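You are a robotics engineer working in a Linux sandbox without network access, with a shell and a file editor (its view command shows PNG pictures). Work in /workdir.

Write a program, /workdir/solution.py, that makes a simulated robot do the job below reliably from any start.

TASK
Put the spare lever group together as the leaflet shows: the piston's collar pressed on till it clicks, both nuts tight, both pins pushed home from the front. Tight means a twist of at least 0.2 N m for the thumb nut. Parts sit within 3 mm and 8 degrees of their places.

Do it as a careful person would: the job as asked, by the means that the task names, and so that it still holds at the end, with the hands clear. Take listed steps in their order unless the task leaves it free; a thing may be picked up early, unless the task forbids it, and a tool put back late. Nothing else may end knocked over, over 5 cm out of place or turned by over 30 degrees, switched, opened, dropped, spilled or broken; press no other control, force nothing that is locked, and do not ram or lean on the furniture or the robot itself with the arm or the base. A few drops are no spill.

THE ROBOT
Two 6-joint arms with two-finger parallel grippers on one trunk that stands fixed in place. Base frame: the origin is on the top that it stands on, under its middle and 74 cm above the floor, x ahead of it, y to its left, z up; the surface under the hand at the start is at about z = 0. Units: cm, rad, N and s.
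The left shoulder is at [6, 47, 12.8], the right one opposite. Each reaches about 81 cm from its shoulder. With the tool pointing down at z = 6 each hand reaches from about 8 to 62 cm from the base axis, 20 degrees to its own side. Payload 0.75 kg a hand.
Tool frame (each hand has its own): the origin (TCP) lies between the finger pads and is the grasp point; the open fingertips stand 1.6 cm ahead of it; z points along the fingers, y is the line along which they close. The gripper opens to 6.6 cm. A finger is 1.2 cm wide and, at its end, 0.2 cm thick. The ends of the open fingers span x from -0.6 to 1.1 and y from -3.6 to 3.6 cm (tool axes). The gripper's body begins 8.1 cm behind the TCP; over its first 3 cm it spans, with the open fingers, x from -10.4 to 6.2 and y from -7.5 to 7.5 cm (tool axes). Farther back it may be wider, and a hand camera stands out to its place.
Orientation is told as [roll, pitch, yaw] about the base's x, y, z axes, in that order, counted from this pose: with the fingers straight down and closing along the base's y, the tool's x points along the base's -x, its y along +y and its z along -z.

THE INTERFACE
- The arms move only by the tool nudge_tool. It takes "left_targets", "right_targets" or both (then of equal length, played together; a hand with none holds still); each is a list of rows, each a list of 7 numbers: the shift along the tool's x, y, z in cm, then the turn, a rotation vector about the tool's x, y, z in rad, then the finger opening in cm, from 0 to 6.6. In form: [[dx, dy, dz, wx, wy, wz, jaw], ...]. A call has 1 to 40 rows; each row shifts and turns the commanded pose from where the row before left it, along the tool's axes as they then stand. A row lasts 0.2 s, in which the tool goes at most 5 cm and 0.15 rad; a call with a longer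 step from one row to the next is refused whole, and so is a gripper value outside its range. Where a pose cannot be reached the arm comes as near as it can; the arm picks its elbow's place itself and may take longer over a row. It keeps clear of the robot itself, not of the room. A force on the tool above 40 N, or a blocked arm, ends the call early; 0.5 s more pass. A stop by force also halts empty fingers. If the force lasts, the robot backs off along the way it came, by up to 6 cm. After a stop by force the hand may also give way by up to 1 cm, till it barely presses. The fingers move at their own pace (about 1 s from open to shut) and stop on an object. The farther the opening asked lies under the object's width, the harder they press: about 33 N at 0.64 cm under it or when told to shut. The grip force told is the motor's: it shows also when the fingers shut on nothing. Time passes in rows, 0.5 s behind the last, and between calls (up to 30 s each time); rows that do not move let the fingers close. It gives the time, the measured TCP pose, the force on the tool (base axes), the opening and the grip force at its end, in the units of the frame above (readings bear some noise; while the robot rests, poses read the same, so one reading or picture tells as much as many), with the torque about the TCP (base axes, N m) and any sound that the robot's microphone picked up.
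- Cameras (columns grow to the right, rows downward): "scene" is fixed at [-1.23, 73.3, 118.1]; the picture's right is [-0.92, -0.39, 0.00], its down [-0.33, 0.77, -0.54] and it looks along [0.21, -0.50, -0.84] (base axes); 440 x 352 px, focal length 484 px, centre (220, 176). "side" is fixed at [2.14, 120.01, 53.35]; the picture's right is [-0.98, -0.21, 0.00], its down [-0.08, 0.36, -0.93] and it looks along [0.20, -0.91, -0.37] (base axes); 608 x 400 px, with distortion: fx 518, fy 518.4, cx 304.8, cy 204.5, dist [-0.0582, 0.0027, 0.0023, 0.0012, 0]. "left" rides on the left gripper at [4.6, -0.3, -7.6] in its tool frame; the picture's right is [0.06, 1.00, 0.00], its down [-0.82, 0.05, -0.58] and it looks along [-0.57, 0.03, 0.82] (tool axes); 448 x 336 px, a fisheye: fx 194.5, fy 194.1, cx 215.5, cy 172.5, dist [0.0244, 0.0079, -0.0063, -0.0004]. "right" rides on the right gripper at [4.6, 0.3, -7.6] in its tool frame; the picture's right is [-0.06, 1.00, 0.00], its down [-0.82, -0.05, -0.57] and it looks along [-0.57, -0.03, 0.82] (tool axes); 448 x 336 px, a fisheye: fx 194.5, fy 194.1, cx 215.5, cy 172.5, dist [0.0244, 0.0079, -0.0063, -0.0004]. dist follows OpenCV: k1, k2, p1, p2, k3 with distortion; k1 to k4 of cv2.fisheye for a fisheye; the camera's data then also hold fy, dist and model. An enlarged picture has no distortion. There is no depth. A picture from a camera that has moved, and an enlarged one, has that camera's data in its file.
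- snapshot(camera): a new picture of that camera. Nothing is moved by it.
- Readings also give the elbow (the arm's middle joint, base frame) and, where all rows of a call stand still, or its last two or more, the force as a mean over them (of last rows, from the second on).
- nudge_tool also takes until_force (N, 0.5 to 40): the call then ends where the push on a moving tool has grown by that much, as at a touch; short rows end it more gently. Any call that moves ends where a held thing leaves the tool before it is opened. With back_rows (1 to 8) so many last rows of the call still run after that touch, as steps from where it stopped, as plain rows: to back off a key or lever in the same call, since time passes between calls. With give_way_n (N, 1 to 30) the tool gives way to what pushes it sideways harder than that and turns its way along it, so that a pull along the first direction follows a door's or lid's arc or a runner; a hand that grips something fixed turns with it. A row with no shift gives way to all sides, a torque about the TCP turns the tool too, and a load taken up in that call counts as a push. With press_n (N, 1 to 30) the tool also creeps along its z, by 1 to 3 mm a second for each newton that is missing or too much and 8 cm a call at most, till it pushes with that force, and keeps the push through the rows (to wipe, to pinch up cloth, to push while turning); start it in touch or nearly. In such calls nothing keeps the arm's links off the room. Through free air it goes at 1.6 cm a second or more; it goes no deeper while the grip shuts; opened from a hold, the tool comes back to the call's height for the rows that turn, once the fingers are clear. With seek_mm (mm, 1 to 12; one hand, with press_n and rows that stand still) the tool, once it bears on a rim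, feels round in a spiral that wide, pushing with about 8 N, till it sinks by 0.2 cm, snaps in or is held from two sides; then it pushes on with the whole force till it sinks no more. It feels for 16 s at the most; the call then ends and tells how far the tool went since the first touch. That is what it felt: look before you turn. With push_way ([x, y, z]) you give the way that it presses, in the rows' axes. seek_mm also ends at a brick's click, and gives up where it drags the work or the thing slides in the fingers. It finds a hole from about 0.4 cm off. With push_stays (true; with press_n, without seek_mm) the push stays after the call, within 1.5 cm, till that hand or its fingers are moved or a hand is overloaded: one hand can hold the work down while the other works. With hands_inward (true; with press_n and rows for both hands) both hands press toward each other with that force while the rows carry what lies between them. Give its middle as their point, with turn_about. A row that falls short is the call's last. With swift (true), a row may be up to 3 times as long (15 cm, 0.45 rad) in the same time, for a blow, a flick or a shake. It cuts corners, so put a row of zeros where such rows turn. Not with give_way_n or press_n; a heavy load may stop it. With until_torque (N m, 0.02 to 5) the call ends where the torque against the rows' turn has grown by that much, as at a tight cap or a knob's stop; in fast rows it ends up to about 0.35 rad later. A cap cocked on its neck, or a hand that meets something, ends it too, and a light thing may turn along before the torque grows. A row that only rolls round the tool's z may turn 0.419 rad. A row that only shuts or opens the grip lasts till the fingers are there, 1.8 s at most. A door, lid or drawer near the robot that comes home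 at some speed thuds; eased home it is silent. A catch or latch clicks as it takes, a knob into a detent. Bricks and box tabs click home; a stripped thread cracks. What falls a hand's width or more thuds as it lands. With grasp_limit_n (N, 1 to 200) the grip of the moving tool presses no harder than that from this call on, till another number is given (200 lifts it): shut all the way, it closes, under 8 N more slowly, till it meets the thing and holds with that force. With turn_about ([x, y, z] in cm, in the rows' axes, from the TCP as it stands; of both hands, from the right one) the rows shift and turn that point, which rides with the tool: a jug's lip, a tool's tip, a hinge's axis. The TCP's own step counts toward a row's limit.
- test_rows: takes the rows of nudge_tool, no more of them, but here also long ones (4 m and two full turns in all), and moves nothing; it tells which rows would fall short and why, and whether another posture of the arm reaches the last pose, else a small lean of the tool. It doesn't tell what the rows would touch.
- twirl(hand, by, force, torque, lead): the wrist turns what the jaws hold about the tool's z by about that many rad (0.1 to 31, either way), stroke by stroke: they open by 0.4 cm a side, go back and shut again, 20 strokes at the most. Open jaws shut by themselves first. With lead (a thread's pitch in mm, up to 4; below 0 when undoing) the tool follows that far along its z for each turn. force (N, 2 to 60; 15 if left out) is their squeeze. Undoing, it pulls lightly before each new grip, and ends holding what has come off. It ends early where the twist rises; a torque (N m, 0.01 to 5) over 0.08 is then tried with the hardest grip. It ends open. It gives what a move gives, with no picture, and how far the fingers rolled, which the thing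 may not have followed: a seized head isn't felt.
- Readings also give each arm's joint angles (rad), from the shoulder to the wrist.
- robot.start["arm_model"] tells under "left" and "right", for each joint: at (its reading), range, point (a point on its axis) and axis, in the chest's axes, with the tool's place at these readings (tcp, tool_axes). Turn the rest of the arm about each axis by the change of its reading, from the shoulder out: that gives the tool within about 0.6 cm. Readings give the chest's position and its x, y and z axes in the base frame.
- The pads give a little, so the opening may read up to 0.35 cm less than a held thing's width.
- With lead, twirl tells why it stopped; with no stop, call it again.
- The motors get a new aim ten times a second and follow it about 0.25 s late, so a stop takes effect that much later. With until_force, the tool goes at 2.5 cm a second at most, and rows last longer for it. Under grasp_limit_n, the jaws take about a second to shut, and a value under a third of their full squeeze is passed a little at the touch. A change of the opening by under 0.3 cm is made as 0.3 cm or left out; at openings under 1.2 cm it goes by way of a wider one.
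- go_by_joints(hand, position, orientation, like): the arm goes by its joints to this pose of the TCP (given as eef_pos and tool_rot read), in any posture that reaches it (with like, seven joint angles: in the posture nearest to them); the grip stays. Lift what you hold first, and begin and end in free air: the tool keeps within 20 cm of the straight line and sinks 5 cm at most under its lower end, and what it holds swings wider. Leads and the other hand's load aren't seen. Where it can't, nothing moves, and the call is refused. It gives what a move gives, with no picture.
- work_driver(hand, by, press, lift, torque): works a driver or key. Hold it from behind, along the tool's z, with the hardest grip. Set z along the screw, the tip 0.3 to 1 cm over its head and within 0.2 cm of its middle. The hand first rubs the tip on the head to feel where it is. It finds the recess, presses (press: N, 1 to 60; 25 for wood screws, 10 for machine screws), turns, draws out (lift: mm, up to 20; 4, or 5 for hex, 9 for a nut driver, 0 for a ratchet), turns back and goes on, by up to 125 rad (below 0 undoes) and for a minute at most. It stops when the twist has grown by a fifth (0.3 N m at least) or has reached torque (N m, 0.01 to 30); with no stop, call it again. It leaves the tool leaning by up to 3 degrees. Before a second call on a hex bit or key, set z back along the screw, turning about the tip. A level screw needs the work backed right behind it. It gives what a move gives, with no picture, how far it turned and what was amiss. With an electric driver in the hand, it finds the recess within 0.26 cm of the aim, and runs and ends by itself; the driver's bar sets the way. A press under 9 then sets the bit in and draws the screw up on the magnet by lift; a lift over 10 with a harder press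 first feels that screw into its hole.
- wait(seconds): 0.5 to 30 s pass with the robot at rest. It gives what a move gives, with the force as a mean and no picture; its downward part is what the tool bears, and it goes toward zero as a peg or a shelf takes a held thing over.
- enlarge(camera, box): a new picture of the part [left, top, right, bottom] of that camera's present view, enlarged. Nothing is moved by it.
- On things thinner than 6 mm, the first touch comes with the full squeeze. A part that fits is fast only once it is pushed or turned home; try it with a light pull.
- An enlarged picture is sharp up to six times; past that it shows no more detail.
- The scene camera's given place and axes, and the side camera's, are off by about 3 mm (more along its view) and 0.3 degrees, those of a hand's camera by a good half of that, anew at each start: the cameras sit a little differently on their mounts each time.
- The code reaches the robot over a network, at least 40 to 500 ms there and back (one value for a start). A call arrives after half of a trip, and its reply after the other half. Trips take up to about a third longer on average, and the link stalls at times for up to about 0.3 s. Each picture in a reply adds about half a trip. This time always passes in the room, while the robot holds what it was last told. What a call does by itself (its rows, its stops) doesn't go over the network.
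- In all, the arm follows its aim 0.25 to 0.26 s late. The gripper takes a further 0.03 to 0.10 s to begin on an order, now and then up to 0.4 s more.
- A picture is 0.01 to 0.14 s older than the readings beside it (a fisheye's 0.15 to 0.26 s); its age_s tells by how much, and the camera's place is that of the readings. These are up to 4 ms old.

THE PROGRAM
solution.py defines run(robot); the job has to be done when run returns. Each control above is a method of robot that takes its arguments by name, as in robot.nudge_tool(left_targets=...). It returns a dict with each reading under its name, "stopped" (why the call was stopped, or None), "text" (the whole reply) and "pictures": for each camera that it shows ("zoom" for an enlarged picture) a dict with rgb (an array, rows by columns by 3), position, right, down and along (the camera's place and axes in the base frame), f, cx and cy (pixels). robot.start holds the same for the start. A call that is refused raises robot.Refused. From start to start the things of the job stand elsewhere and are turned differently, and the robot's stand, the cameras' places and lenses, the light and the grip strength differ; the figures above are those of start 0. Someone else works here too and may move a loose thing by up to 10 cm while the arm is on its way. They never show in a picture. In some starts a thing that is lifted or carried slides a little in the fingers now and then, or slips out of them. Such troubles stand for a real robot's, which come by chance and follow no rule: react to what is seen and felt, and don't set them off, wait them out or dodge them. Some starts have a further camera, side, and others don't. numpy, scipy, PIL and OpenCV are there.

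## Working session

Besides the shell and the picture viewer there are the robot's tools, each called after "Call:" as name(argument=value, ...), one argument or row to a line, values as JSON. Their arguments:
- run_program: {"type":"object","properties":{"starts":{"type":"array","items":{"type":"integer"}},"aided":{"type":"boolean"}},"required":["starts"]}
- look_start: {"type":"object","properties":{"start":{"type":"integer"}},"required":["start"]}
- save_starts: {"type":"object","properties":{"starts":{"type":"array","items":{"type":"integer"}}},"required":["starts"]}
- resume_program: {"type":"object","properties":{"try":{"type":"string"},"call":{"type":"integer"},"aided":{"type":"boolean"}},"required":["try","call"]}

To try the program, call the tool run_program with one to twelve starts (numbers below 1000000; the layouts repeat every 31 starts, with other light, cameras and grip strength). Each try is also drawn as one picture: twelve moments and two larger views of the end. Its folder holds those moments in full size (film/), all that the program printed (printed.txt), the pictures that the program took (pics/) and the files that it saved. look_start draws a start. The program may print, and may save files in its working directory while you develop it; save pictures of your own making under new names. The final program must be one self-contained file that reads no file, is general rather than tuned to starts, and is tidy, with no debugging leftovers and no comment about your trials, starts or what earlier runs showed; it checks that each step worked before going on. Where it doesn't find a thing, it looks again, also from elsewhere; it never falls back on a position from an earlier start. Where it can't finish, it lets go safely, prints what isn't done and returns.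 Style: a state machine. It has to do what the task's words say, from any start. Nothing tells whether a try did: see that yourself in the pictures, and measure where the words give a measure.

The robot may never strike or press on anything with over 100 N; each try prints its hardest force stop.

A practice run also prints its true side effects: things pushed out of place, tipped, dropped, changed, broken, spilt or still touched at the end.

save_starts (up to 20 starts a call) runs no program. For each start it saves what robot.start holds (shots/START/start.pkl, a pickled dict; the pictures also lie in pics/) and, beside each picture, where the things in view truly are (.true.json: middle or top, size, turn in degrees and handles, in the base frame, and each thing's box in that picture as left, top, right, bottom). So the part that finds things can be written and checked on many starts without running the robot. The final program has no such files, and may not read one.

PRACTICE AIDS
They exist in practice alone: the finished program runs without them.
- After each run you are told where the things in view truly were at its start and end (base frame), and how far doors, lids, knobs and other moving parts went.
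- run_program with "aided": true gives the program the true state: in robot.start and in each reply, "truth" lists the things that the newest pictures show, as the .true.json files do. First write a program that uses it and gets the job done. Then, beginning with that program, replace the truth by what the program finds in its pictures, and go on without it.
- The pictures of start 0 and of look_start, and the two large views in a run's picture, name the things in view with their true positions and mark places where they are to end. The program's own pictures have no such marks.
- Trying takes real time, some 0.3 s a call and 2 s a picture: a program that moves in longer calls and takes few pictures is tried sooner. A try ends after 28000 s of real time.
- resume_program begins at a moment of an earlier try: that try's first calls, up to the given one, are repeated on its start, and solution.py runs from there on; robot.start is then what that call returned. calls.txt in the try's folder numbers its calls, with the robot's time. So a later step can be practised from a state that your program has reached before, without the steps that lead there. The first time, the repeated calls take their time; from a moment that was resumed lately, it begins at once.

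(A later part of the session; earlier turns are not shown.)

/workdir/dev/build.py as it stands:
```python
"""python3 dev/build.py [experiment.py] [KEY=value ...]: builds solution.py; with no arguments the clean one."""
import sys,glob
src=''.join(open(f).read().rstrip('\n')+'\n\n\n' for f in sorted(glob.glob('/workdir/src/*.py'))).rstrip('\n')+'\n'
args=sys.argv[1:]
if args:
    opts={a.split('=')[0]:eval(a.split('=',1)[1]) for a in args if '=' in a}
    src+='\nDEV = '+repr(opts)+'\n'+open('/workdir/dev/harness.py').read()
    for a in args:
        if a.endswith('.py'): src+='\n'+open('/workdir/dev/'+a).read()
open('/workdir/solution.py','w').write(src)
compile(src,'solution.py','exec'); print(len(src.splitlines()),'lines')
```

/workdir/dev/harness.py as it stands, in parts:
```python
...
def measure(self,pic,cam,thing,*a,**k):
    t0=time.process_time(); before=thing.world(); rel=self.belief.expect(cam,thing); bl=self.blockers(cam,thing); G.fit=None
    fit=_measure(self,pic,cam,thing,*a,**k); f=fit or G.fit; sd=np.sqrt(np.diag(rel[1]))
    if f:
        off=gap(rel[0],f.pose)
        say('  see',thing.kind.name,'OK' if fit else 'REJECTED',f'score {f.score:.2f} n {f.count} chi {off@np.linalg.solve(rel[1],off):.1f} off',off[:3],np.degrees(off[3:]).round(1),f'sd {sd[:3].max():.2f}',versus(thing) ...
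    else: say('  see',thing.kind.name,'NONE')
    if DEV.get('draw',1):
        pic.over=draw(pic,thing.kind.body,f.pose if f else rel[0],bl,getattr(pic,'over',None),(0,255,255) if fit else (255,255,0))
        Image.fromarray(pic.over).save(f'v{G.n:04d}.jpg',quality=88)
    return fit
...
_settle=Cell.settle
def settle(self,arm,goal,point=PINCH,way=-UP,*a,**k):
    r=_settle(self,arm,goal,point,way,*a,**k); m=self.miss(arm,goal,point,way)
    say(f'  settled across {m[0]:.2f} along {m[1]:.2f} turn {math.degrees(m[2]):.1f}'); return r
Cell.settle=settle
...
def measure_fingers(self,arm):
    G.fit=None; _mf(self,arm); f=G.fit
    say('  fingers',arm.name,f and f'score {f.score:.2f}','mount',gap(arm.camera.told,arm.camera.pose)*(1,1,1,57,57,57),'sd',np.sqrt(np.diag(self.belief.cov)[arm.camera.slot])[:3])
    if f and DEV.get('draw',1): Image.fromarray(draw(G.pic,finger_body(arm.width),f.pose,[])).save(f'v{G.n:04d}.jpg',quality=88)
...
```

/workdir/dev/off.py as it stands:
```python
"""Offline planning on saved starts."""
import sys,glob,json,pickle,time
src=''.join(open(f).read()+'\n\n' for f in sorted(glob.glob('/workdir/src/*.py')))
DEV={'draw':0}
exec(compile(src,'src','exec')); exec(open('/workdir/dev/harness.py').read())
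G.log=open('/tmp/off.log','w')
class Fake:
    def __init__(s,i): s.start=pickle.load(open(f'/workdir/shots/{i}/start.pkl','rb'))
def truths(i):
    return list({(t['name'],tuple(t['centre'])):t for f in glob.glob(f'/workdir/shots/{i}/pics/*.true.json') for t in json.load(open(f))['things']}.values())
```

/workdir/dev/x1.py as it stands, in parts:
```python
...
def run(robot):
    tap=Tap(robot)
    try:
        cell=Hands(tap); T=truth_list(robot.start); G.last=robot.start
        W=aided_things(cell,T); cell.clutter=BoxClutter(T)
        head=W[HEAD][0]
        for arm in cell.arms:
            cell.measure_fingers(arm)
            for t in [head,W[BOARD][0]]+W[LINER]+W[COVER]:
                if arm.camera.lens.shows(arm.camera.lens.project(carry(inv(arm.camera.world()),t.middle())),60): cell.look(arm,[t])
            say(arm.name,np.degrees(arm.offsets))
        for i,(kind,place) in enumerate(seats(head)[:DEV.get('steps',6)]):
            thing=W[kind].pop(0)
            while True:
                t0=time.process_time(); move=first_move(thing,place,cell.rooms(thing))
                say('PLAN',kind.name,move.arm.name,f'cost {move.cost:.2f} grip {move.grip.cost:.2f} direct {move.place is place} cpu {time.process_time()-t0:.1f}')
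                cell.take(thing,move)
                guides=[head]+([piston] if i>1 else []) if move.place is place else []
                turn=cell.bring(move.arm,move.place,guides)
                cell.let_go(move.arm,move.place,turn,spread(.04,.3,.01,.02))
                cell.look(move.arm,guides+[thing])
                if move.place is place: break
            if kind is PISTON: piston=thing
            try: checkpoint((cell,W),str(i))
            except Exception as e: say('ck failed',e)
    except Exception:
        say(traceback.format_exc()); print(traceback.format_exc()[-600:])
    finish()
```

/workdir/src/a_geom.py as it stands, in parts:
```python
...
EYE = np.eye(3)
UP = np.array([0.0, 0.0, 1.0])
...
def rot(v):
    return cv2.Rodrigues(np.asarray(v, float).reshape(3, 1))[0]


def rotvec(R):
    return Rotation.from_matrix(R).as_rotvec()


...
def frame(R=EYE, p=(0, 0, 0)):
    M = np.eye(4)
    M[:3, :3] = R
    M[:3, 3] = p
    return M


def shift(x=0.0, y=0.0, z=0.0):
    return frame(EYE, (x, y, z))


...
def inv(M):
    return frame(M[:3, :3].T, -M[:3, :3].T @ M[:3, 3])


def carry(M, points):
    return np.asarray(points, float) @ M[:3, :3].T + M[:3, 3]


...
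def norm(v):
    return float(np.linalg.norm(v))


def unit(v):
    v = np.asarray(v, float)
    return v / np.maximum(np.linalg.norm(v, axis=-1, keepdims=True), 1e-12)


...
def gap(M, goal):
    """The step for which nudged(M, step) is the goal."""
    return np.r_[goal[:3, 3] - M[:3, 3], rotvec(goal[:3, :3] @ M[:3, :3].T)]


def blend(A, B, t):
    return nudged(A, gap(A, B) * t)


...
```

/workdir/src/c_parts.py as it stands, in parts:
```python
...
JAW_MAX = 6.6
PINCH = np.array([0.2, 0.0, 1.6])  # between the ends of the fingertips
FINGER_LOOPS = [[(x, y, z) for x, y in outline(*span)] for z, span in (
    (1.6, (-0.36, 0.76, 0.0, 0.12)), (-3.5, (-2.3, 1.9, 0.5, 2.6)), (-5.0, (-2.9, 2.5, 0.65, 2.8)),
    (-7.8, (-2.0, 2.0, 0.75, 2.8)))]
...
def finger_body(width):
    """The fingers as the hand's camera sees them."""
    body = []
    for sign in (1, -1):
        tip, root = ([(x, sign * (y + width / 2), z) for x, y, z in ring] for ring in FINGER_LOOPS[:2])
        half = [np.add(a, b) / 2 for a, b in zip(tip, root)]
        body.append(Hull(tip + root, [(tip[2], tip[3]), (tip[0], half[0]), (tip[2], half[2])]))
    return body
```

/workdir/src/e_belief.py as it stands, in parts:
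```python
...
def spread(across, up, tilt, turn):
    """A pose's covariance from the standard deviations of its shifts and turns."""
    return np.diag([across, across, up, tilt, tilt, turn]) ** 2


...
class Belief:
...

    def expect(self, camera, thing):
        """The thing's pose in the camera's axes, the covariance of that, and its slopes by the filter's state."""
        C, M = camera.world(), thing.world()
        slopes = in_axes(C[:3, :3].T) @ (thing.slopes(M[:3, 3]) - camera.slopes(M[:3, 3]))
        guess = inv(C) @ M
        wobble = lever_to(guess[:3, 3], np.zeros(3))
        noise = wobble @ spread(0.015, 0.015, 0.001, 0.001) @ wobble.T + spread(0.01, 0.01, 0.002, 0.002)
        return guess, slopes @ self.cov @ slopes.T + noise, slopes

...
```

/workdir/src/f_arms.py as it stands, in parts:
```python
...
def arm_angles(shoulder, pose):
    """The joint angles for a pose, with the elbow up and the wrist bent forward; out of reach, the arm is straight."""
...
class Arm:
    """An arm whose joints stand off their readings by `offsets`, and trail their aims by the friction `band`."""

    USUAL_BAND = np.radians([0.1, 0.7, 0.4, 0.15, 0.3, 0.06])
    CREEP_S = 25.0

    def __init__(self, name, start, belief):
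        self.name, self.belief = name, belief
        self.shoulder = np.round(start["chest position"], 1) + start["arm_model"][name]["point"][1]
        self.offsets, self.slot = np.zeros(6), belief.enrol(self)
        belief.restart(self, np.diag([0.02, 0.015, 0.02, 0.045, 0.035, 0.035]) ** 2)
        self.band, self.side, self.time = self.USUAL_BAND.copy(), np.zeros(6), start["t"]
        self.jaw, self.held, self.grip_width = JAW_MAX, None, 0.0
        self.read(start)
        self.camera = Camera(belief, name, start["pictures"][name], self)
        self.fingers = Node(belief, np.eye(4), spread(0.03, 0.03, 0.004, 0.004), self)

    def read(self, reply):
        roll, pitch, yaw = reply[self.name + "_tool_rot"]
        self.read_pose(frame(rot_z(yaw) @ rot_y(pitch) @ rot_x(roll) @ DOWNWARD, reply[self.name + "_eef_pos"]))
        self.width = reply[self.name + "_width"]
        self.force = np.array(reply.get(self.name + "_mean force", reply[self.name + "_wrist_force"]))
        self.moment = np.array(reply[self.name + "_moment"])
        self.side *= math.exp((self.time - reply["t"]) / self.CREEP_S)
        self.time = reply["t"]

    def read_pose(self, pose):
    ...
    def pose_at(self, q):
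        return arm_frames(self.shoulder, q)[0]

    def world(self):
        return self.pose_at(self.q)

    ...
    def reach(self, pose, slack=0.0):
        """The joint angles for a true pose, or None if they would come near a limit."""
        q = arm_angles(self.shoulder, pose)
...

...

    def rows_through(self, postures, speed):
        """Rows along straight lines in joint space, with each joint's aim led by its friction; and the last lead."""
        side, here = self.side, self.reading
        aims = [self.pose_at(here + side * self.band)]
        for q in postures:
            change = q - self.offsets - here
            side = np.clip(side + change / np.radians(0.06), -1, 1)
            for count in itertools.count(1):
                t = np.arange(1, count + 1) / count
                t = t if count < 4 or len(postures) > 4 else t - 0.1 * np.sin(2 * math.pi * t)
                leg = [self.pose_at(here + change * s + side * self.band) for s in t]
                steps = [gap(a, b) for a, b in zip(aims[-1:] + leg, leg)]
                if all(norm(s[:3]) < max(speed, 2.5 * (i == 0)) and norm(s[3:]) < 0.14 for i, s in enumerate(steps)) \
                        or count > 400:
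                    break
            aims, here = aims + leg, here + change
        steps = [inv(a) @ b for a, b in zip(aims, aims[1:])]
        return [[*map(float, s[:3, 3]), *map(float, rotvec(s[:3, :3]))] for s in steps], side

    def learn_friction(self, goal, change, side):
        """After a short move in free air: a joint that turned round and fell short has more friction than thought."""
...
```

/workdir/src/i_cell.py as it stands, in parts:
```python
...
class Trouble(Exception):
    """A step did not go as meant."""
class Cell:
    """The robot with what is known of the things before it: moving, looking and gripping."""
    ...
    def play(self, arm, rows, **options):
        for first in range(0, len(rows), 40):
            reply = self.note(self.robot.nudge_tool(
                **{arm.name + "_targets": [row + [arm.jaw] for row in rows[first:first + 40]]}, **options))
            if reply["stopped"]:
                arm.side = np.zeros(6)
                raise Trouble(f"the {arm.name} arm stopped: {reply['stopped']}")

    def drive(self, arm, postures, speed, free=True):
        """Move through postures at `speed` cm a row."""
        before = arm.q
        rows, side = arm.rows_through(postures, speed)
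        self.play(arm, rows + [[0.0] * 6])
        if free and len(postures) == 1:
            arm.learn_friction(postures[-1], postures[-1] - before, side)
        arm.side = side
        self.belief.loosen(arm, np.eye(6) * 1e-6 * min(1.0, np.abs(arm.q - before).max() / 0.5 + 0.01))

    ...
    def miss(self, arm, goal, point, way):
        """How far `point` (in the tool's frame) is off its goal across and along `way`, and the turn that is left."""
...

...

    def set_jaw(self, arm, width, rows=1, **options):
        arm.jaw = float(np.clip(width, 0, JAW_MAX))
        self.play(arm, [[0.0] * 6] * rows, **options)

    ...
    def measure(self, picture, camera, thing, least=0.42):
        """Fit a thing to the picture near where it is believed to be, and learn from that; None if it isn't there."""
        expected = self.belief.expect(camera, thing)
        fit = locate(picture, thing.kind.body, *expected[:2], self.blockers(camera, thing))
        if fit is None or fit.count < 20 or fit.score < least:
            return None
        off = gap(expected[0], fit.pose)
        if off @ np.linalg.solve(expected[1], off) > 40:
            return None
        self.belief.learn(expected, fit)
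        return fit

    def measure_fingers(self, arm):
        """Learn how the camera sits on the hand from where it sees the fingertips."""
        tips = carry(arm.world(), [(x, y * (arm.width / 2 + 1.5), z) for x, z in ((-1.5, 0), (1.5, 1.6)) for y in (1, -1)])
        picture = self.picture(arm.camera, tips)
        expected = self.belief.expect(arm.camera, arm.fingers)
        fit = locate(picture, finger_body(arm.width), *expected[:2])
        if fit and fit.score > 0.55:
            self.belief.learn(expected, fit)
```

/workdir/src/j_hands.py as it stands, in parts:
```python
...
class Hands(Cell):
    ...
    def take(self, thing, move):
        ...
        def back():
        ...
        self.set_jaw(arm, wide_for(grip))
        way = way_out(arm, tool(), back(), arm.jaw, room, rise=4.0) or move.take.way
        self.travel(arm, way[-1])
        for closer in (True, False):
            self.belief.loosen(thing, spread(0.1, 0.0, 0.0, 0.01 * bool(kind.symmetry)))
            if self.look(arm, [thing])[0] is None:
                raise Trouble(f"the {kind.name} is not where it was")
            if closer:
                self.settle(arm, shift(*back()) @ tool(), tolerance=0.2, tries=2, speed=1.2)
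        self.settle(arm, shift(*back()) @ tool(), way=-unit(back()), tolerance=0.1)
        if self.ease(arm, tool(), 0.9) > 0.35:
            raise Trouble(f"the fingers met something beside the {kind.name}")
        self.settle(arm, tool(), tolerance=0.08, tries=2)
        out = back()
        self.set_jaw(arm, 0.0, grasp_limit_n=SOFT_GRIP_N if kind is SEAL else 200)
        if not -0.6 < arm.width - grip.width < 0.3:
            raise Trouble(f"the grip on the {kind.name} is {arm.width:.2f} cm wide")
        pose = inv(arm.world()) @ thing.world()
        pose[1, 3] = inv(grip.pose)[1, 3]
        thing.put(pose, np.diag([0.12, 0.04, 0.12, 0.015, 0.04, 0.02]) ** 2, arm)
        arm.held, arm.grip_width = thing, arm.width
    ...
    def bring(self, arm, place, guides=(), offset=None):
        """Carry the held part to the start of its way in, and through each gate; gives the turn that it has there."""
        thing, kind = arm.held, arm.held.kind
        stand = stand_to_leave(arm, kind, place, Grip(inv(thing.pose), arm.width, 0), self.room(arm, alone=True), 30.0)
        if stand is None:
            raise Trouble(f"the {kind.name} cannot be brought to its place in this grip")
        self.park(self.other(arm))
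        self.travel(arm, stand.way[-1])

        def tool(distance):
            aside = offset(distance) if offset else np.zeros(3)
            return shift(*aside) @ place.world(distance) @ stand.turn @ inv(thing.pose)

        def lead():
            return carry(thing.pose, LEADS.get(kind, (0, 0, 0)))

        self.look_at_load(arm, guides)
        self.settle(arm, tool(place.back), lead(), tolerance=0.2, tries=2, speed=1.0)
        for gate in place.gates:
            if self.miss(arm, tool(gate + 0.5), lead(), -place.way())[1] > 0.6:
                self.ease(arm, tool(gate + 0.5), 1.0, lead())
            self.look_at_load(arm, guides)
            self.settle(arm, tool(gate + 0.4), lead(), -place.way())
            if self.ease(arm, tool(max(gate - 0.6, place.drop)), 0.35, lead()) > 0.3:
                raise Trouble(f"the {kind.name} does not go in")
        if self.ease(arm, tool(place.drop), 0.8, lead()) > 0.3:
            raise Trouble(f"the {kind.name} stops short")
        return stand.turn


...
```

View /tmp/m1.png

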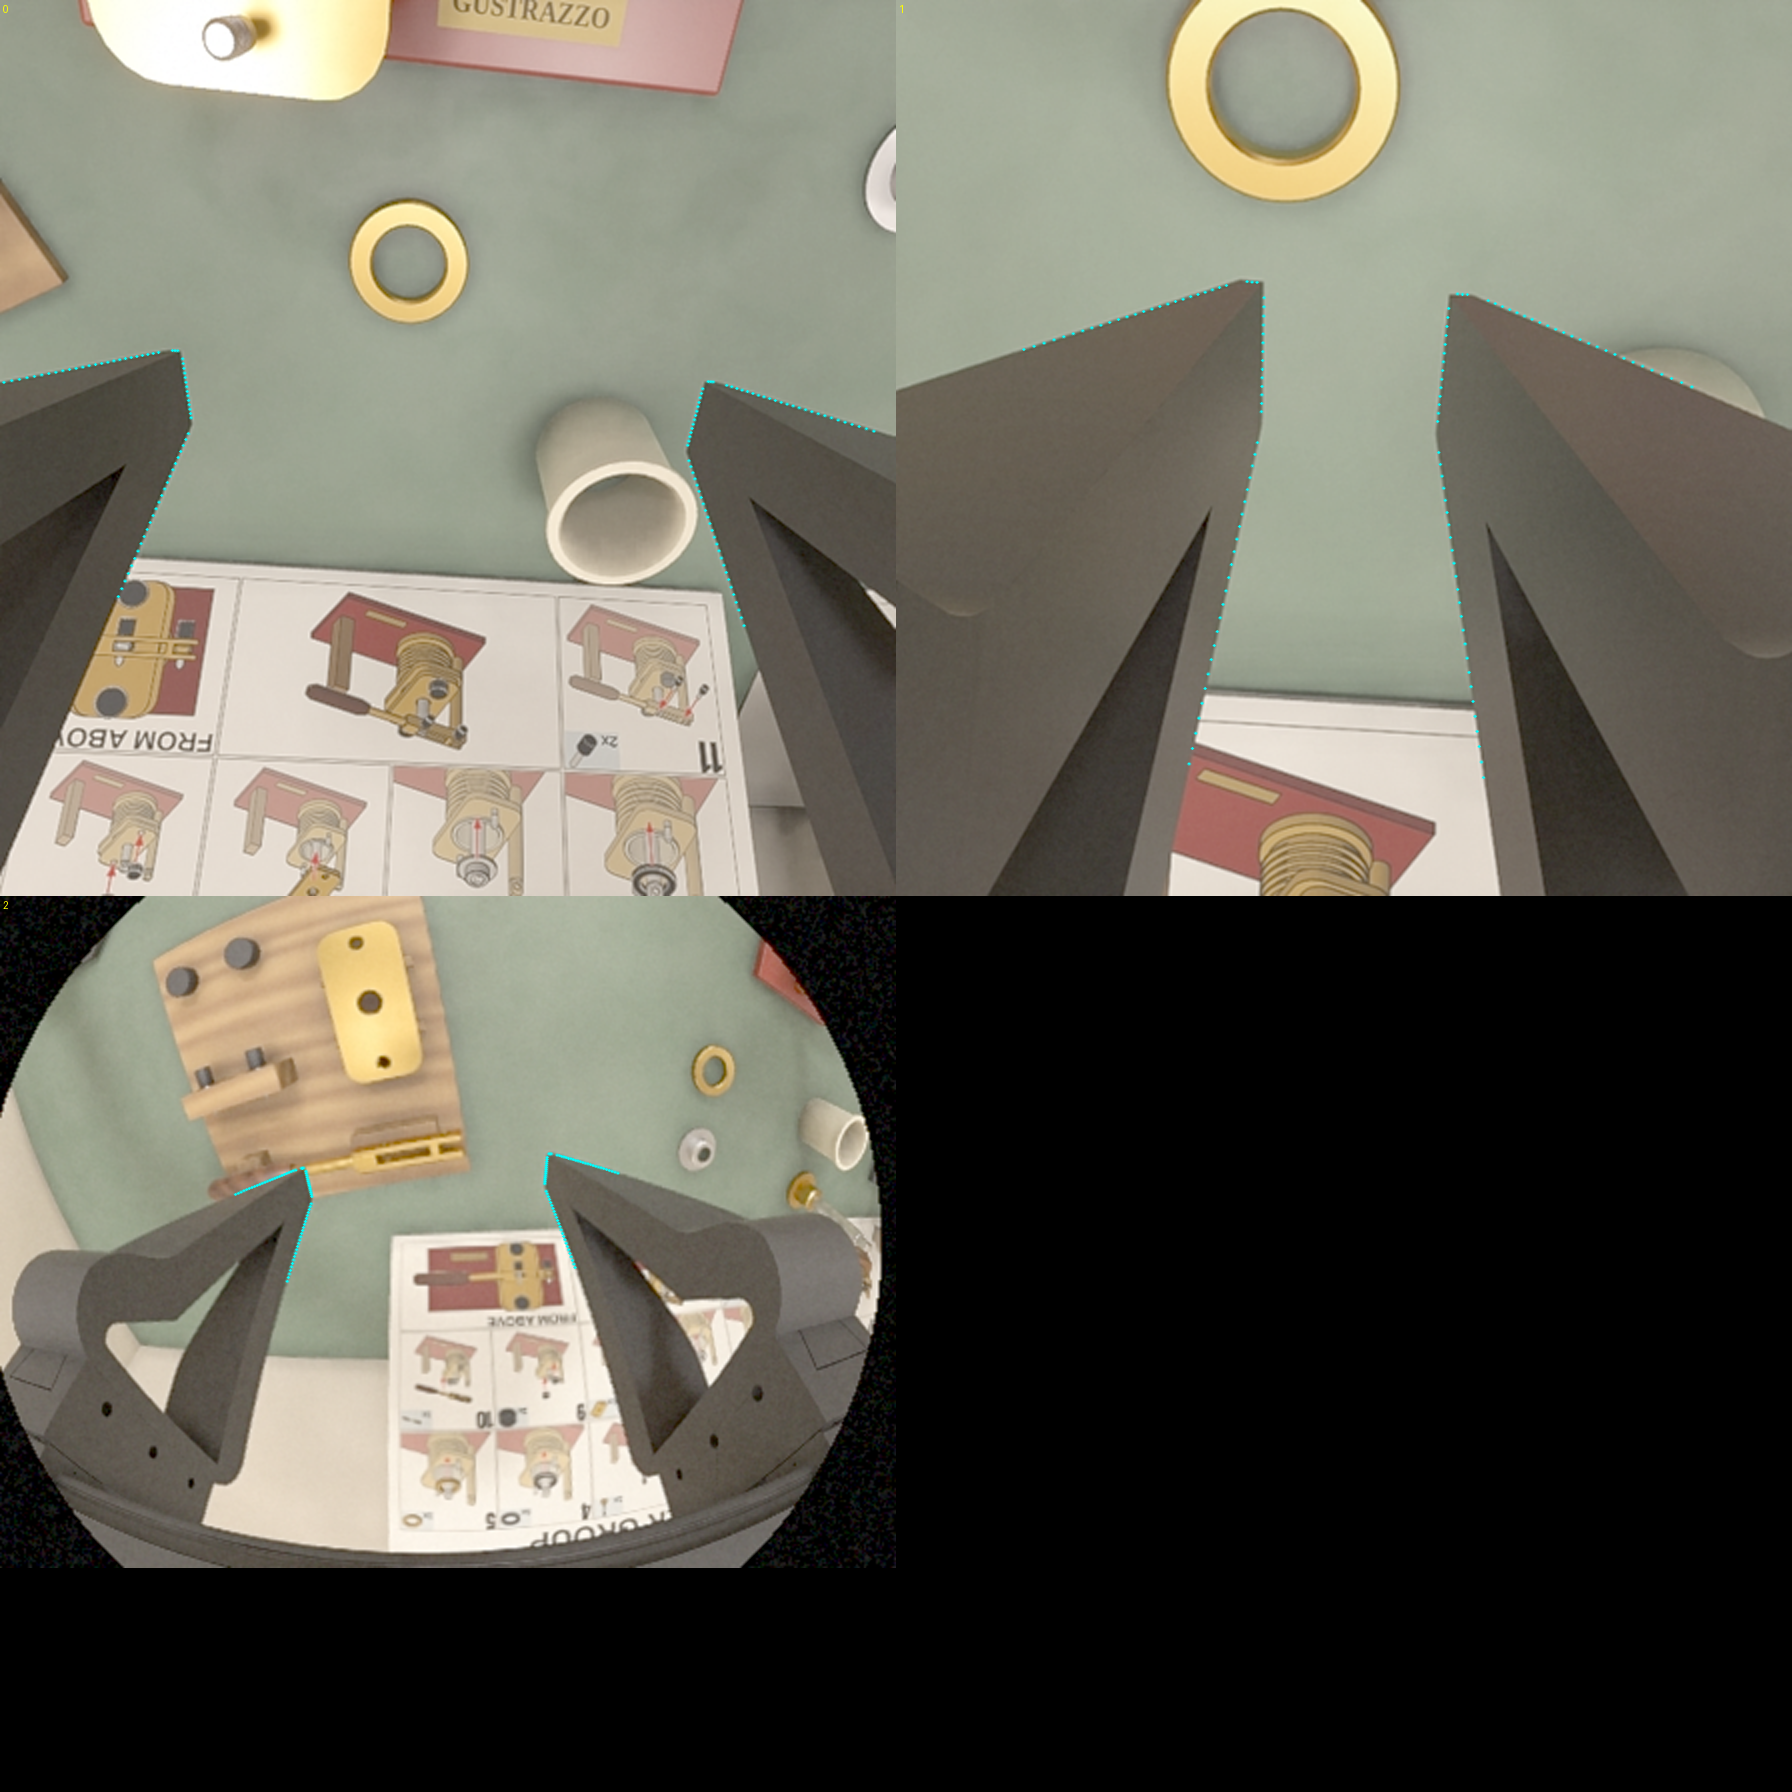

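```bash
cd /workdir; python3 - <<'E'
p='src/c_parts.py'; s=open(p).read()
s=s.replace("PINCH = np.array([0.2, 0.0, 1.6])","PINCH = np.array([0.385, 0.0, 1.575])")
s=s.replace("(1.6, (-0.36, 0.76, 0.0, 0.12)), (-3.5, (-2.3, 1.9, 0.5, 2.6)), (-5.0, (-2.9, 2.5, 0.65, 2.8)),","(1.575, (-0.117, 0.888, -0.008, 0.15)), (-3.5, (-1.95, 1.82, 0.51, 2.62)), (-5.0, (-2.6, 2.4, 0.65, 2.8)),")
s=s.replace("[(tip[2], tip[3]), (tip[0], half[0]), (tip[2], half[2])]","[(tip[2], tip[3]), (tip[0], half[0]), (tip[2], half[2])]")
open(p,'w').write(s)
E
cat > /tmp/fr.py <<'E'
exec(open('/workdir/dev/off.py').read())
def track(run,s,h='left'):
    cell=Cell(Fake(s)); arm=cell.arms[h=='right']; C=arm.pose_at(arm.reading); out=[]
    for n,name,k,r in pickle.load(open(f'/workdir/runs/{run}_start{s}/calls.pkl','rb')):
        if h+'_targets' not in k: continue
        for row in k[h+'_targets']: C=C@frame(rot(row[3:6]),row[:3])
        arm.read(r); out.append((n,r['t'],arm_angles(arm.shoulder,C),arm.reading.copy(),np.array(r[h+'_wrist_force'])))
    return out
if __name__=='__main__':
  for s in (0,9):
    T=track('010',s)
    for a,b in zip(T[14:],T[15:]): print(b[0],'dcmd',np.degrees(b[2]-a[2]),'dq',np.degrees(b[3]-a[3]),'e',np.degrees(b[2]-b[3]))
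E
python3 /tmp/fr.py
```

```text
35 dcmd [ 0.02 -1.73  0.07  0.14  0.41 -0.14] dq [ 0.31 -0.03  0.1   0.01  0.45  0.06] e [-0.18 -0.67  0.18  0.83 -0.04 -0.91]
36 dcmd [-0.47 -0.11 -0.16  0.13 -0.72 -0.2 ] dq [-0.28 -0.01  0.02  0.13 -0.83 -0.45] e [-0.37 -0.77  0.    0.83  0.07 -0.66]
37 dcmd [ 0.02 -0.11 -0.33 -0.06  1.05  0.41] dq [-0.19 -0.22  0.02  0.01  0.77  0.13] e [-0.16 -0.66 -0.35  0.76  0.35 -0.38]
39 dcmd [-0.    0.23  0.13 -0.01 -0.36  0.  ] dq [-0.   -0.03  0.    0.   -0.03 -0.  ] e [-0.16 -0.4  -0.22  0.75  0.02 -0.37]
40 dcmd [-0.    0.23  0.13 -0.01 -0.36  0.  ] dq [-0.02  0.04 -0.09 -0.   -0.24 -0.01] e [-0.14 -0.21 -0.    0.75 -0.11 -0.35]
41 dcmd [-0.    0.23  0.13 -0.01 -0.36  0.  ] dq [ 0.   -0.05  0.09 -0.01 -0.5   0.02] e [-0.15  0.07  0.03  0.75  0.04 -0.37]
42 dcmd [-0.    0.24  0.12 -0.01 -0.36  0.  ] dq [ 0.   -0.03  0.04 -0.   -0.42 -0.04] e [-0.16  0.34  0.11  0.75  0.09 -0.32]
43 dcmd [-0.    0.24  0.12 -0.01 -0.36  0.  ] dq [ 0.01  0.05  0.03 -0.   -0.24  0.13] e [-0.17  0.53  0.21  0.75 -0.02 -0.45]
44 dcmd [-0.    0.24  0.12 -0.01 -0.36  0.  ] dq [-0.03  0.05  0.1  -0.01 -0.43 -0.02] e [-0.15  0.72  0.23  0.75  0.05 -0.43]
45 dcmd [-0.    0.24  0.12 -0.01 -0.36  0.  ] dq [-0.01 -0.05  0.18 -0.01 -0.3   0.  ] e [-0.14  1.02  0.16  0.75 -0.01 -0.42]
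46 dcmd [-0.    0.24  0.11 -0.01 -0.36  0.  ] dq [-0.02  0.35 -0.08 -0.01 -0.27 -0.01] e [-0.13  0.91  0.36  0.75 -0.09 -0.41]
48 dcmd [ 0.21 -5.46 -5.05  0.01 11.58 -0.06] dq [ 0.05 -3.76 -3.91  0.2  10.71  0.  ] e [ 0.03 -0.79 -0.79  0.56  0.78 -0.48]
49 dcmd [ 0.51 -0.11  0.45  0.01 -0.33  0.51] dq [ 0.63 -0.12 -0.03  0.02 -0.01  0.51] e [-0.09 -0.78 -0.31  0.55  0.45 -0.47]
50 dcmd [ 0.29 -0.8   0.62  0.01  0.18  0.28] dq [ 0.19 -0.79  0.19  0.    0.03  0.19] e [ 0.01 -0.79  0.12  0.55  0.6  -0.38]
51 dcmd [ 0.23 -0.28  0.64  0.   -0.35  0.24] dq [ 0.24 -0.33  0.66  0.01 -0.04  0.35] e [ 0.   -0.74  0.1   0.54  0.29 -0.49]
52 dcmd [-0.47 -0.43  0.43 -0.01 -0.   -0.46] dq [-0.14 -0.49  0.64 -0.01 -0.09 -0.13] e [-0.33 -0.68 -0.12  0.54  0.38 -0.82]
53 dcmd [ 0.14  0.13 -0.16  0.    0.03  0.14] dq [-0.02 -0.03  0.04 -0.   -0.01 -0.02] e [-0.17 -0.52 -0.31  0.54  0.42 -0.66]
54 dcmd [-0.06  0.2  -0.26 -0.    0.06 -0.06] dq [ 0.01  0.   -0.03  0.    0.02  0.01] e [-0.24 -0.33 -0.54  0.54  0.46 -0.73]
55 dcmd [ 0.82  0.57  0.13  0.02 -0.68  0.82] dq [ 0.59 -0.08  0.05  0.   -0.48  0.6 ] e [-0.01  0.32 -0.47  0.55  0.25 -0.51]
56 dcmd [-0.12  1.11 -1.88  0.    0.77 -0.14] dq [ 0.03  0.21 -1.51 -0.02  0.33  0.03] e [-0.17  1.21 -0.83  0.57  0.69 -0.68]
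57 dcmd [ 0.04  0.23  0.37 -0.01 -0.6   0.06] dq [-0.04  0.22 -0.04 -0.01 -0.3  -0.03] e [-0.09  1.23 -0.43  0.58  0.38 -0.6 ]
58 dcmd [ 0.48  0.2  -0.05  0.01 -0.14  0.47] dq [ 0.4   0.31 -0.06  0.   -0.13  0.29] e [-0.01  1.12 -0.42  0.59  0.38 -0.42]
59 dcmd [-0.11 -0.4   0.    0.    0.39 -0.12] dq [ 0.03 -0.01  0.01  0.   -0.    0.03] e [-0.16  0.73 -0.42  0.59  0.77 -0.57]
60 dcmd [-0.1  -0.04 -0.02 -0.    0.06 -0.1 ] dq [ 0.03  0.03 -0.04 -0.06  0.13 -0.01] e [-0.28  0.65 -0.4   0.65  0.7  -0.66]
61 dcmd [-0.59 -0.   -0.1  -0.02  0.09 -0.59] dq [-0.51 -0.08  0.09 -0.   -0.02 -0.39] e [-0.36  0.73 -0.58  0.63  0.81 -0.85]
62 dcmd [-0.12  0.07  0.1  -0.01 -0.17 -0.12] dq [-0.06  0.   -0.   -0.   -0.   -0.06] e [-0.43  0.8  -0.49  0.63  0.64 -0.91]
63 dcmd [ 0.08 -0.33  0.19  0.    0.14  0.08] dq [-0.09  0.04 -0.06 -0.    0.01 -0.09] e [-0.26  0.42 -0.23  0.63  0.77 -0.75]
64 dcmd [ 0.56 -0.03 -0.87  0.02  0.91  0.53] dq [ 0.23  0.01 -0.29  0.09  0.86  0.05] e [ 0.06  0.38 -0.81  0.57  0.82 -0.27]
65 dcmd [ 0.   -0.39  0.13  0.    0.26 -0.  ] dq [ 0.08 -0.02 -0.07  0.03  0.56  0.22] e [-0.01  0.01 -0.61  0.54  0.53 -0.5 ]
66 dcmd [ 0.02 -0.05 -0.04  0.    0.09  0.02] dq [ 0.05 -0.01 -0.05 -0.12  0.12  0.11] e [-0.04 -0.03 -0.6   0.67  0.49 -0.59]
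67 dcmd [ 0.12  0.59 -1.2   0.01  0.61  0.1 ] dq [ 0.1  -0.02 -1.16 -0.    0.61  0.08] e [-0.02  0.58 -0.64  0.68  0.5  -0.57]
68 dcmd [-0.38 -0.17  0.31 -0.01 -0.14 -0.37] dq [-0.04  0.02 -0.05 -0.    0.03 -0.04] e [-0.37  0.39 -0.28  0.67  0.33 -0.9 ]
69 dcmd [-0.06 -0.42  0.3  -0.    0.11 -0.06] dq [-0.07  0.01  0.05 -0.   -0.06 -0.06] e [-0.36 -0.04 -0.03  0.67  0.5  -0.9 ]
70 dcmd [ 0.21 -0.1   0.03  0.01  0.07  0.21] dq [-0.   -0.03  0.04  0.    0.05 -0.  ] e [-0.15 -0.12 -0.03  0.68  0.53 -0.69]
71 dcmd [-0.01  0.11 -0.19  0.    0.08 -0.01] dq [ 0.   -0.02  0.03 -0.   -0.01  0.  ] e [-0.16  0.01 -0.26  0.68  0.62 -0.71]
72 dcmd [-0.13 -0.07 -0.04 -0.    0.1  -0.13] dq [-0.01 -0.03 -0.03  0.01  0.3  -0.03] e [-0.27 -0.02 -0.26  0.66  0.43 -0.81]
73 dcmd [ 0.05 -0.1   0.07  0.    0.03  0.05] dq [ 0.   -0.01 -0.01  0.    0.02 -0.  ] e [-0.22 -0.11 -0.18  0.67  0.44 -0.75]
74 dcmd [ 0.11 -0.    0.28  0.   -0.28  0.11] dq [0. 0. 0. 0. 0. 0.] e [-0.11 -0.11  0.1   0.67  0.16 -0.64]
75 dcmd [-0.02 -0.1   0.05 -0.    0.05 -0.02] dq [ 0.    0.04 -0.06  0.    0.13 -0.06] e [-0.13 -0.26  0.21  0.66  0.08 -0.6 ]
76 dcmd [-0.04  0.58 -0.77  0.    0.19 -0.04] dq [ 0.   -0.07  0.09 -0.   -0.14  0.01] e [-0.18  0.39 -0.65  0.67  0.41 -0.65]
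77 dcmd [ 0.2   0.76 -1.58  0.01  0.83  0.18] dq [ 0.06  0.19 -1.69 -0.    0.81 -0.01] e [-0.04  0.95 -0.54  0.69  0.43 -0.46]
78 dcmd [ 0.39  0.5   0.36  0.   -0.85  0.41] dq [ 0.44  0.61 -0.12  0.   -0.36  0.45] e [-0.09  0.84 -0.06  0.69 -0.06 -0.51]
35 dcmd [ 0.12 -0.91  0.09  0.18  0.18  0.06] dq [ 0.19 -0.06  0.39 -0.   -0.05  0.07] e [ 0.18 -0.87  0.25 -0.99  0.12  0.61]
36 dcmd [-0.18 -0.2  -1.1   0.19  0.45 -0.05] dq [ 0.01  0.07 -0.18  0.06  0.34  0.22] e [-0.   -1.14 -0.67 -0.86  0.23  0.35]
37 dcmd [-0.13 -0.46 -0.11 -0.01 -0.86 -0.35] dq [-0.04 -0.05 -0.2   0.   -0.32 -0.04] e [-0.09 -1.55 -0.58 -0.87 -0.31  0.04]
39 dcmd [ 0.    0.16  0.12  0.   -0.28 -0.  ] dq [-0.07 -0.03 -0.04  0.06 -0.16  0.02] e [-0.02 -1.35 -0.43 -0.93 -0.43  0.03]
40 dcmd [ 0.    0.17  0.11  0.   -0.28 -0.  ] dq [ 0.09 -0.   -0.08 -0.13 -0.15  0.14] e [-0.11 -1.18 -0.24 -0.81 -0.56 -0.11]
41 dcmd [ 0.    0.17  0.11  0.   -0.28 -0.  ] dq [-0.04  0.01 -0.01  0.   -0.28 -0.1 ] e [-0.07 -1.02 -0.12 -0.81 -0.55 -0.01]
42 dcmd [ 0.    0.17  0.11  0.   -0.28 -0.  ] dq [-0.    0.01 -0.07  0.   -0.22 -0.01] e [-0.07 -0.86  0.06 -0.81 -0.6  -0.01]
43 dcmd [ 0.    0.17  0.1   0.   -0.28 -0.  ] dq [ 0.   -0.04  0.09  0.   -0.56  0.05] e [-0.07 -0.65  0.08 -0.82 -0.32 -0.06]
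44 dcmd [ 0.    0.17  0.1   0.   -0.27 -0.  ] dq [-0.03  0.05 -0.07  0.   -0.16 -0.03] e [-0.04 -0.52  0.24 -0.82 -0.44 -0.02]
45 dcmd [ 0.    0.17  0.1   0.   -0.27 -0.  ] dq [-0.   -0.07  0.17  0.   -0.55 -0.01] e [-0.04 -0.27  0.17 -0.82 -0.16 -0.01]
46 dcmd [ 0.    0.18  0.1   0.   -0.27 -0.  ] dq [-0.01  0.    0.03  0.   -0.04 -0.01] e [-0.03 -0.1   0.23 -0.82 -0.39 -0.  ]
48 dcmd [ 0.07 -3.8  -3.82  0.21  9.97 -0.3 ] dq [ 0.01 -1.83 -3.05  0.11  9.24 -0.22] e [ 0.03 -2.07 -0.54 -0.72  0.34 -0.09]
49 dcmd [ 0.38 -0.21  0.62 -0.   -0.41  0.38] dq [ 0.11 -0.1  -0.05  0.    0.03 -0.  ] e [ 0.3  -2.18  0.14 -0.73 -0.1   0.29]
50 dcmd [ 0.2  -0.86  1.05 -0.   -0.19  0.2 ] dq [ 0.25 -0.9   0.7   0.01 -0.21  0.24] e [ 0.26 -2.14  0.48 -0.74 -0.08  0.26]
51 dcmd [ 0.17 -0.39  0.91 -0.   -0.52  0.17] dq [ 0.12 -0.33  0.8   0.13 -0.36  0.14] e [ 0.31 -2.2   0.58 -0.86 -0.24  0.29]
52 dcmd [-0.35 -0.47  0.68  0.   -0.21 -0.35] dq [-0.09 -0.5   0.68  0.   -0.13 -0.03] e [ 0.05 -2.17  0.58 -0.86 -0.32 -0.03]
53 dcmd [ 0.11  0.15 -0.24 -0.    0.09  0.11] dq [-0.01  0.01 -0.04 -0.    0.03 -0.01] e [ 0.16 -2.04  0.38 -0.86 -0.25  0.08]
54 dcmd [-0.04  0.23 -0.4   0.    0.16 -0.04] dq [-0.01 -0.06  0.08  0.   -0.08 -0.01] e [ 0.12 -1.74 -0.1  -0.86 -0.01  0.05]
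55 dcmd [ 0.61  0.46  0.   -0.   -0.47  0.6 ] dq [ 0.36 -0.08  0.08  0.   -0.23  0.18] e [ 0.37 -1.2  -0.17 -0.87 -0.25  0.47]
56 dcmd [-0.09  1.42 -2.78 -0.    1.37 -0.08] dq [ 0.07  0.08 -2.09 -0.01  0.68  0.08] e [ 0.22  0.13 -0.87 -0.86  0.43  0.31]
57 dcmd [ 0.04  0.12  0.42  0.   -0.54  0.04] dq [ 0.01  0.52 -0.29  0.    0.11  0.01] e [ 0.24 -0.27 -0.16 -0.86 -0.22  0.33]
58 dcmd [ 0.35  0.18 -0.12 -0.   -0.06  0.35] dq [ 0.3   0.13  0.01  0.   -0.09  0.3 ] e [ 0.29 -0.22 -0.29 -0.87 -0.19  0.38]
59 dcmd [-0.09 -0.35  0.12  0.    0.23 -0.09] dq [-0.03  0.05 -0.1   0.12  0.05 -0.06] e [ 0.23 -0.62 -0.07 -0.99 -0.01  0.36]
60 dcmd [-0.07 -0.03 -0.01  0.    0.04 -0.07] dq [ 0.    0.02 -0.06 -0.    0.04  0.  ] e [ 0.16 -0.68 -0.02 -0.98 -0.    0.28]
61 dcmd [-0.43  0.03 -0.13  0.    0.1  -0.44] dq [-0.25 -0.    0.05 -0.06 -0.04 -0.07] e [-0.02 -0.64 -0.19 -0.92  0.13 -0.09]
62 dcmd [-0.09  0.04  0.11  0.   -0.15 -0.09] dq [-0.1  -0.    0.    0.06  0.   -0.17] e [-0.01 -0.6  -0.09 -0.98 -0.01 -0.  ]
63 dcmd [ 0.05 -0.34  0.35 -0.   -0.01  0.05] dq [-0.04  0.04 -0.11 -0.    0.07 -0.04] e [ 0.08 -0.98  0.37 -0.98 -0.09  0.09]
64 dcmd [ 0.4   0.17 -1.14 -0.01  0.97  0.41] dq [ 0.15 -0.04 -0.56 -0.06  0.83  0.07] e [ 0.33 -0.77 -0.22 -0.92  0.05  0.42]
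65 dcmd [-0.   -0.39  0.3  -0.    0.09 -0.  ] dq [ 0.01  0.02 -0.1  -0.    0.08  0.01] e [ 0.31 -1.18  0.18 -0.92  0.07  0.41]
66 dcmd [ 0.02 -0.03 -0.04 -0.    0.07  0.02] dq [-0.01 -0.01 -0.03  0.06  0.21 -0.02] e [ 0.34 -1.21  0.17 -0.98 -0.07  0.45]
67 dcmd [ 0.08  0.82 -1.79 -0.    0.97  0.09] dq [-0.    0.02 -1.38 -0.01  0.9   0.02] e [ 0.43 -0.4  -0.24 -0.97 -0.    0.52]
68 dcmd [-0.28 -0.22  0.46  0.   -0.24 -0.28] dq [-0.01  0.03 -0.11 -0.    0.08 -0.  ] e [ 0.15 -0.66  0.33 -0.97 -0.32  0.24]
69 dcmd [-0.05 -0.45  0.53  0.   -0.09 -0.05] dq [-0.   -0.02  0.08  0.   -0.06  0.11] e [ 0.11 -1.08  0.79 -0.97 -0.35  0.08]
70 dcmd [ 0.15 -0.1   0.08 -0.    0.03  0.15] dq [-0.01 -0.    0.12  0.   -0.01 -0.01] e [ 0.27 -1.18  0.74 -0.97 -0.32  0.24]
71 dcmd [-0.01  0.14 -0.29 -0.    0.15 -0.01] dq [ 0.01 -0.06  0.06  0.   -0.    0.01] e [ 0.25 -0.99  0.39 -0.97 -0.17  0.23]
72 dcmd [-0.09 -0.05 -0.03  0.    0.08 -0.09] dq [ 0.01 -0.01  0.04  0.   -0.03  0.01] e [ 0.15 -1.03  0.33 -0.97 -0.06  0.13]
73 dcmd [ 0.04 -0.11  0.12 -0.   -0.01  0.04] dq [-0.01 -0.01  0.08  0.   -0.01 -0.01] e [ 0.2  -1.12  0.37 -0.97 -0.06  0.18]
74 dcmd [ 0.08 -0.07  0.38 -0.   -0.31  0.08] dq [ 0.02 -0.01  0.25  0.   -0.02  0.02] e [ 0.27 -1.18  0.49 -0.98 -0.36  0.24]
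75 dcmd [-0.02 -0.1   0.1   0.    0.   -0.02] dq [ 0.01  0.    0.06  0.   -0.06  0.01] e [ 0.24 -1.28  0.53 -0.98 -0.29  0.22]
76 dcmd [-0.03  0.71 -1.21 -0.    0.5  -0.02] dq [-0.01 -0.06  0.02 -0.   -0.08 -0.01] e [ 0.22 -0.52 -0.7  -0.98  0.29  0.2 ]
77 dcmd [ 0.14  1.09 -2.39 -0.    1.31  0.15] dq [-0.    0.28 -2.12 -0.01  1.21 -0.09] e [ 0.37  0.29 -0.97 -0.97  0.38  0.44]
78 dcmd [ 0.31  0.36  0.33 -0.   -0.69  0.3 ] dq [ 0.26  0.41 -0.06  0.   -0.12  0.26] e [ 0.41  0.23 -0.58 -0.97 -0.18  0.48]
```

```bash
cd /workdir; python3 - <<'E'
p='src/f_arms.py'; s=open(p).read()
s=s.replace('''    """An arm whose joints stand off their readings by `offsets`, and trail their aims by the friction `band`."""

    USUAL_BAND = np.radians([0.1, 0.7, 0.4, 0.15, 0.3, 0.06])
    CREEP_S = 25.0
''','''    """An arm whose joints stand off their readings by `offsets`, and trail their `aim` by the friction `band`."""

    USUAL_BAND = np.radians([0.15, 0.8, 0.45, 0.15, 0.3, 0.15])
    SCATTER = np.radians([0.06, 0.09, 0.11, 0.07, 0.13, 0.1])
''')
s=s.replace('''        self.band, self.side, self.time = self.USUAL_BAND.copy(), np.zeros(6), start["t"]
        self.jaw, self.held, self.grip_width = JAW_MAX, None, 0.0
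        self.read(start)
''','''        self.jaw, self.held, self.grip_width = JAW_MAX, None, 0.0
        self.read(start)
        self.band = self.USUAL_BAND.copy()
        self.forget_aim()
''')
s=s.replace('''        self.side *= math.exp((self.time - reply["t"]) / self.CREEP_S)
        self.time = reply["t"]
''','')
s=s[:s.index("    def rows_through")]+'''    def forget_aim(self):
        self.aim, self.surplus, self.went = self.reading.copy(), np.zeros(6), np.zeros(6)

    def lead(self):
        return np.clip(self.aim - self.reading, -self.band, self.band)

    def rows_through(self, postures, speed):
        """Rows along straight lines in joint space, with each joint's aim led by its friction."""
        lead, here = self.lead(), self.reading
        self.surplus += self.aim - here - lead
        aims = [self.pose_at(here + lead)]
        for q in postures:
            change = q - self.offsets - here
            lead = np.clip(lead + self.band * change / np.radians(0.03), -self.band, self.band)
            for count in itertools.count(max(1, int(np.abs(change).max() / 0.14))):
                t = np.arange(1, count + 1) / count
                t = t if count < 4 or len(postures) > 4 else t - 0.1 * np.sin(2 * math.pi * t)
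                leg = [self.pose_at(here + change * s + lead) for s in t]
                steps = [gap(a, b) for a, b in zip(aims[-1:] + leg, leg)]
                if all(norm(s[:3]) < max(speed, 3.5 * (i == 0)) and norm(s[3:]) < 0.14 for i, s in enumerate(steps)) \\
                        or count > 400:
                    break
            aims, here = aims + leg, here + change
        self.aim = here + lead
        steps = [inv(a) @ b for a, b in zip(aims, aims[1:])]
        return [[*map(float, s[:3, 3]), *map(float, rotvec(s[:3, :3]))] for s in steps]

    def book(self, moved, learn):
        """A joint that has just moved trails its aim by the whole band; one that turned round shows how wide that is."""
        way = np.sign(moved)
        going = np.abs(moved) > 2 * self.SCATTER
        if learn:
            beyond = (self.surplus + self.aim - self.reading) * way - self.band
            self.band = np.clip(self.band + 0.2 * beyond * (going & (way == -self.went)),
                                0.3 * self.USUAL_BAND, 2.2 * self.USUAL_BAND)
        self.aim = np.where(going, self.reading + way * self.band, self.aim)
        self.surplus, self.went = np.where(going, 0, self.surplus), np.where(going, way, self.went)

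    def step_toward(self, goal, point, way, along):
        """The posture that brings `point` surest onto its goal, sparing the joints that would have to turn round.

        `along` is the error along `way` that is as bad as half a millimetre across it.
        """
        here = self.world()
        spot = carry(here, point)
        weights = np.zeros((6, 6))
        weights[:3, :3] = (EYE - np.outer(way, way)) / 0.05 + np.outer(way, way) / along
        weights[3:, 3:] = EYE / 0.009
        slopes = weights @ self.slopes(spot)[:, self.slot]
        wanted = weights @ np.r_[carry(goal, point) - spot, gap(here, goal)[3:]]
        options = []
        for used in itertools.product((False, True), repeat=6):
            used, change = np.array(used), np.zeros(6)
            change[used] = np.linalg.lstsq(slopes[:, used], wanted, rcond=None)[0]
            scatter = np.where(used, self.SCATTER + 0.12 * np.abs(np.sign(change) * self.band - self.lead()),
                               0.5 * self.SCATTER)
            options.append((norm(slopes @ change - wanted) ** 2 + norm(slopes * scatter) ** 2, change))
        return self.q + min(options, key=lambda o: o[0])[1]


'''
open(p,'w').write(s)
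p='src/i_cell.py'; s=open(p).read()
s=s.replace("arm.side = np.zeros(6)","arm.forget_aim()")
s=s.replace('''        rows, side = arm.rows_through(postures, speed)
        self.play(arm, rows + [[0.0] * 6])
        if free and len(postures) == 1:
            arm.learn_friction(postures[-1], postures[-1] - before, side)
        arm.side = side
''','''        self.play(arm, arm.rows_through(postures, speed) + [[0.0] * 6])
        moved = arm.q - before if len(postures) == 1 else postures[-1] - postures[-2]
        arm.book(moved, free and len(postures) == 1 and np.abs(moved).max() < 0.25)
''')
a=s.index("    def settle("); b=s.index("    def set_jaw")
s=s[:a]+'''    def step(self, arm, goal, point, way, along, speed, free):
        q = arm.reach(goal, 0.1)
        if q is None:
            raise Trouble(f"out of the {arm.name} arm's reach")
        if np.abs(q - arm.q).max() < 0.05:
            q = arm.step_toward(goal, point, way, along)
        self.drive(arm, [q], speed, free)

    def settle(self, arm, goal, point=PINCH, way=-UP, tolerance=0.08, slack=0.2, tries=5, speed=0.6):
        """Correct the tool's pose till `point` is within `tolerance` of its goal, and within `slack` along `way`."""
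        for _ in range(tries):
            across, along, turn = self.miss(arm, goal, point, way)
            if across < tolerance and abs(along) < slack and turn < 0.012 + 0.05 * tolerance:
                break
            self.step(arm, goal, point, way, 0.6 * slack, speed, True)

    def ease(self, arm, goal, step, point=PINCH, stall=0.8):
        """Go straight to a pose in corrected steps; gives up when the shortfalls add up to `stall`, and tells what is left."""
        first, last = arm.world() @ shift(*point), goal @ shift(*point)
        line = last[:3, 3] - first[:3, 3]
        way, count = unit(line), max(1, int(math.ceil(norm(line) / step - 0.2)))
        lag = 0.0
        for done in range(1, count + 3):
            pose = blend(first, last, min(1.0, done / count)) @ shift(*-np.array(point))
            self.step(arm, pose, point, way, 0.07, step / 2, False)
            short = self.miss(arm, pose, point, way)[1]
            lag = lag + short if short > 0.12 else 0.0
            if lag > stall or done >= count and short < 0.12:
                break
        return self.miss(arm, goal, point, way)[1]

'''+s[b:]
s=s.replace("expected = self.belief.expect(camera, thing)","expected = self.belief.expect(camera, thing, thing.kind.radius)").replace("self.belief.expect(arm.camera, arm.fingers)","self.belief.expect(arm.camera, arm.fingers, 4.0)")
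open(p,'w').write(s)
p='src/e_belief.py'; s=open(p).read()
s=s.replace("def expect(self, camera, thing):","def expect(self, camera, thing, size):").replace("spread(0.01, 0.01, 0.002, 0.002)","np.diag([0.02] * 3 + [0.025 / size] * 3) ** 2")
open(p,'w').write(s)
p='src/j_hands.py'; s=open(p).read()
s=s.replace("tolerance=0.2, tries=2, speed=1.2","tolerance=0.3, slack=0.5, tries=2, speed=1.2").replace("way=-unit(back()), tolerance=0.1)","way=-unit(back()), tolerance=0.12, slack=0.4)").replace("tolerance=0.08, tries=2)","tolerance=0.12, slack=0.12, tries=2)").replace("tolerance=0.2, tries=2, speed=1.0","-place.way(), tolerance=0.25, slack=0.3, tries=2, speed=1.0")
open(p,'w').write(s)
p='dev/harness.py'; s=open(p).read()
s=s.replace("self.belief.expect(cam,thing)","self.belief.expect(cam,thing,thing.kind.radius)")
s=s.replace("turn {math.degrees(m[2]):.1f}')","turn {math.degrees(m[2]):.1f} band',np.degrees(arm.band))")
open(p,'w').write(s)
p='dev/x1.py'; s=open(p).read()
s=s.replace("            cell.measure_fingers(arm)\n","            for w in (6.6,3,1.2):\n                cell.set_jaw(arm,w,rows=4); cell.measure_fingers(arm)\n            cell.set_jaw(arm,6.6,rows=4)\n")
open(p,'w').write(s)
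E
python3 dev/build.py x1.py steps=6
```

```text
1668 lines
```

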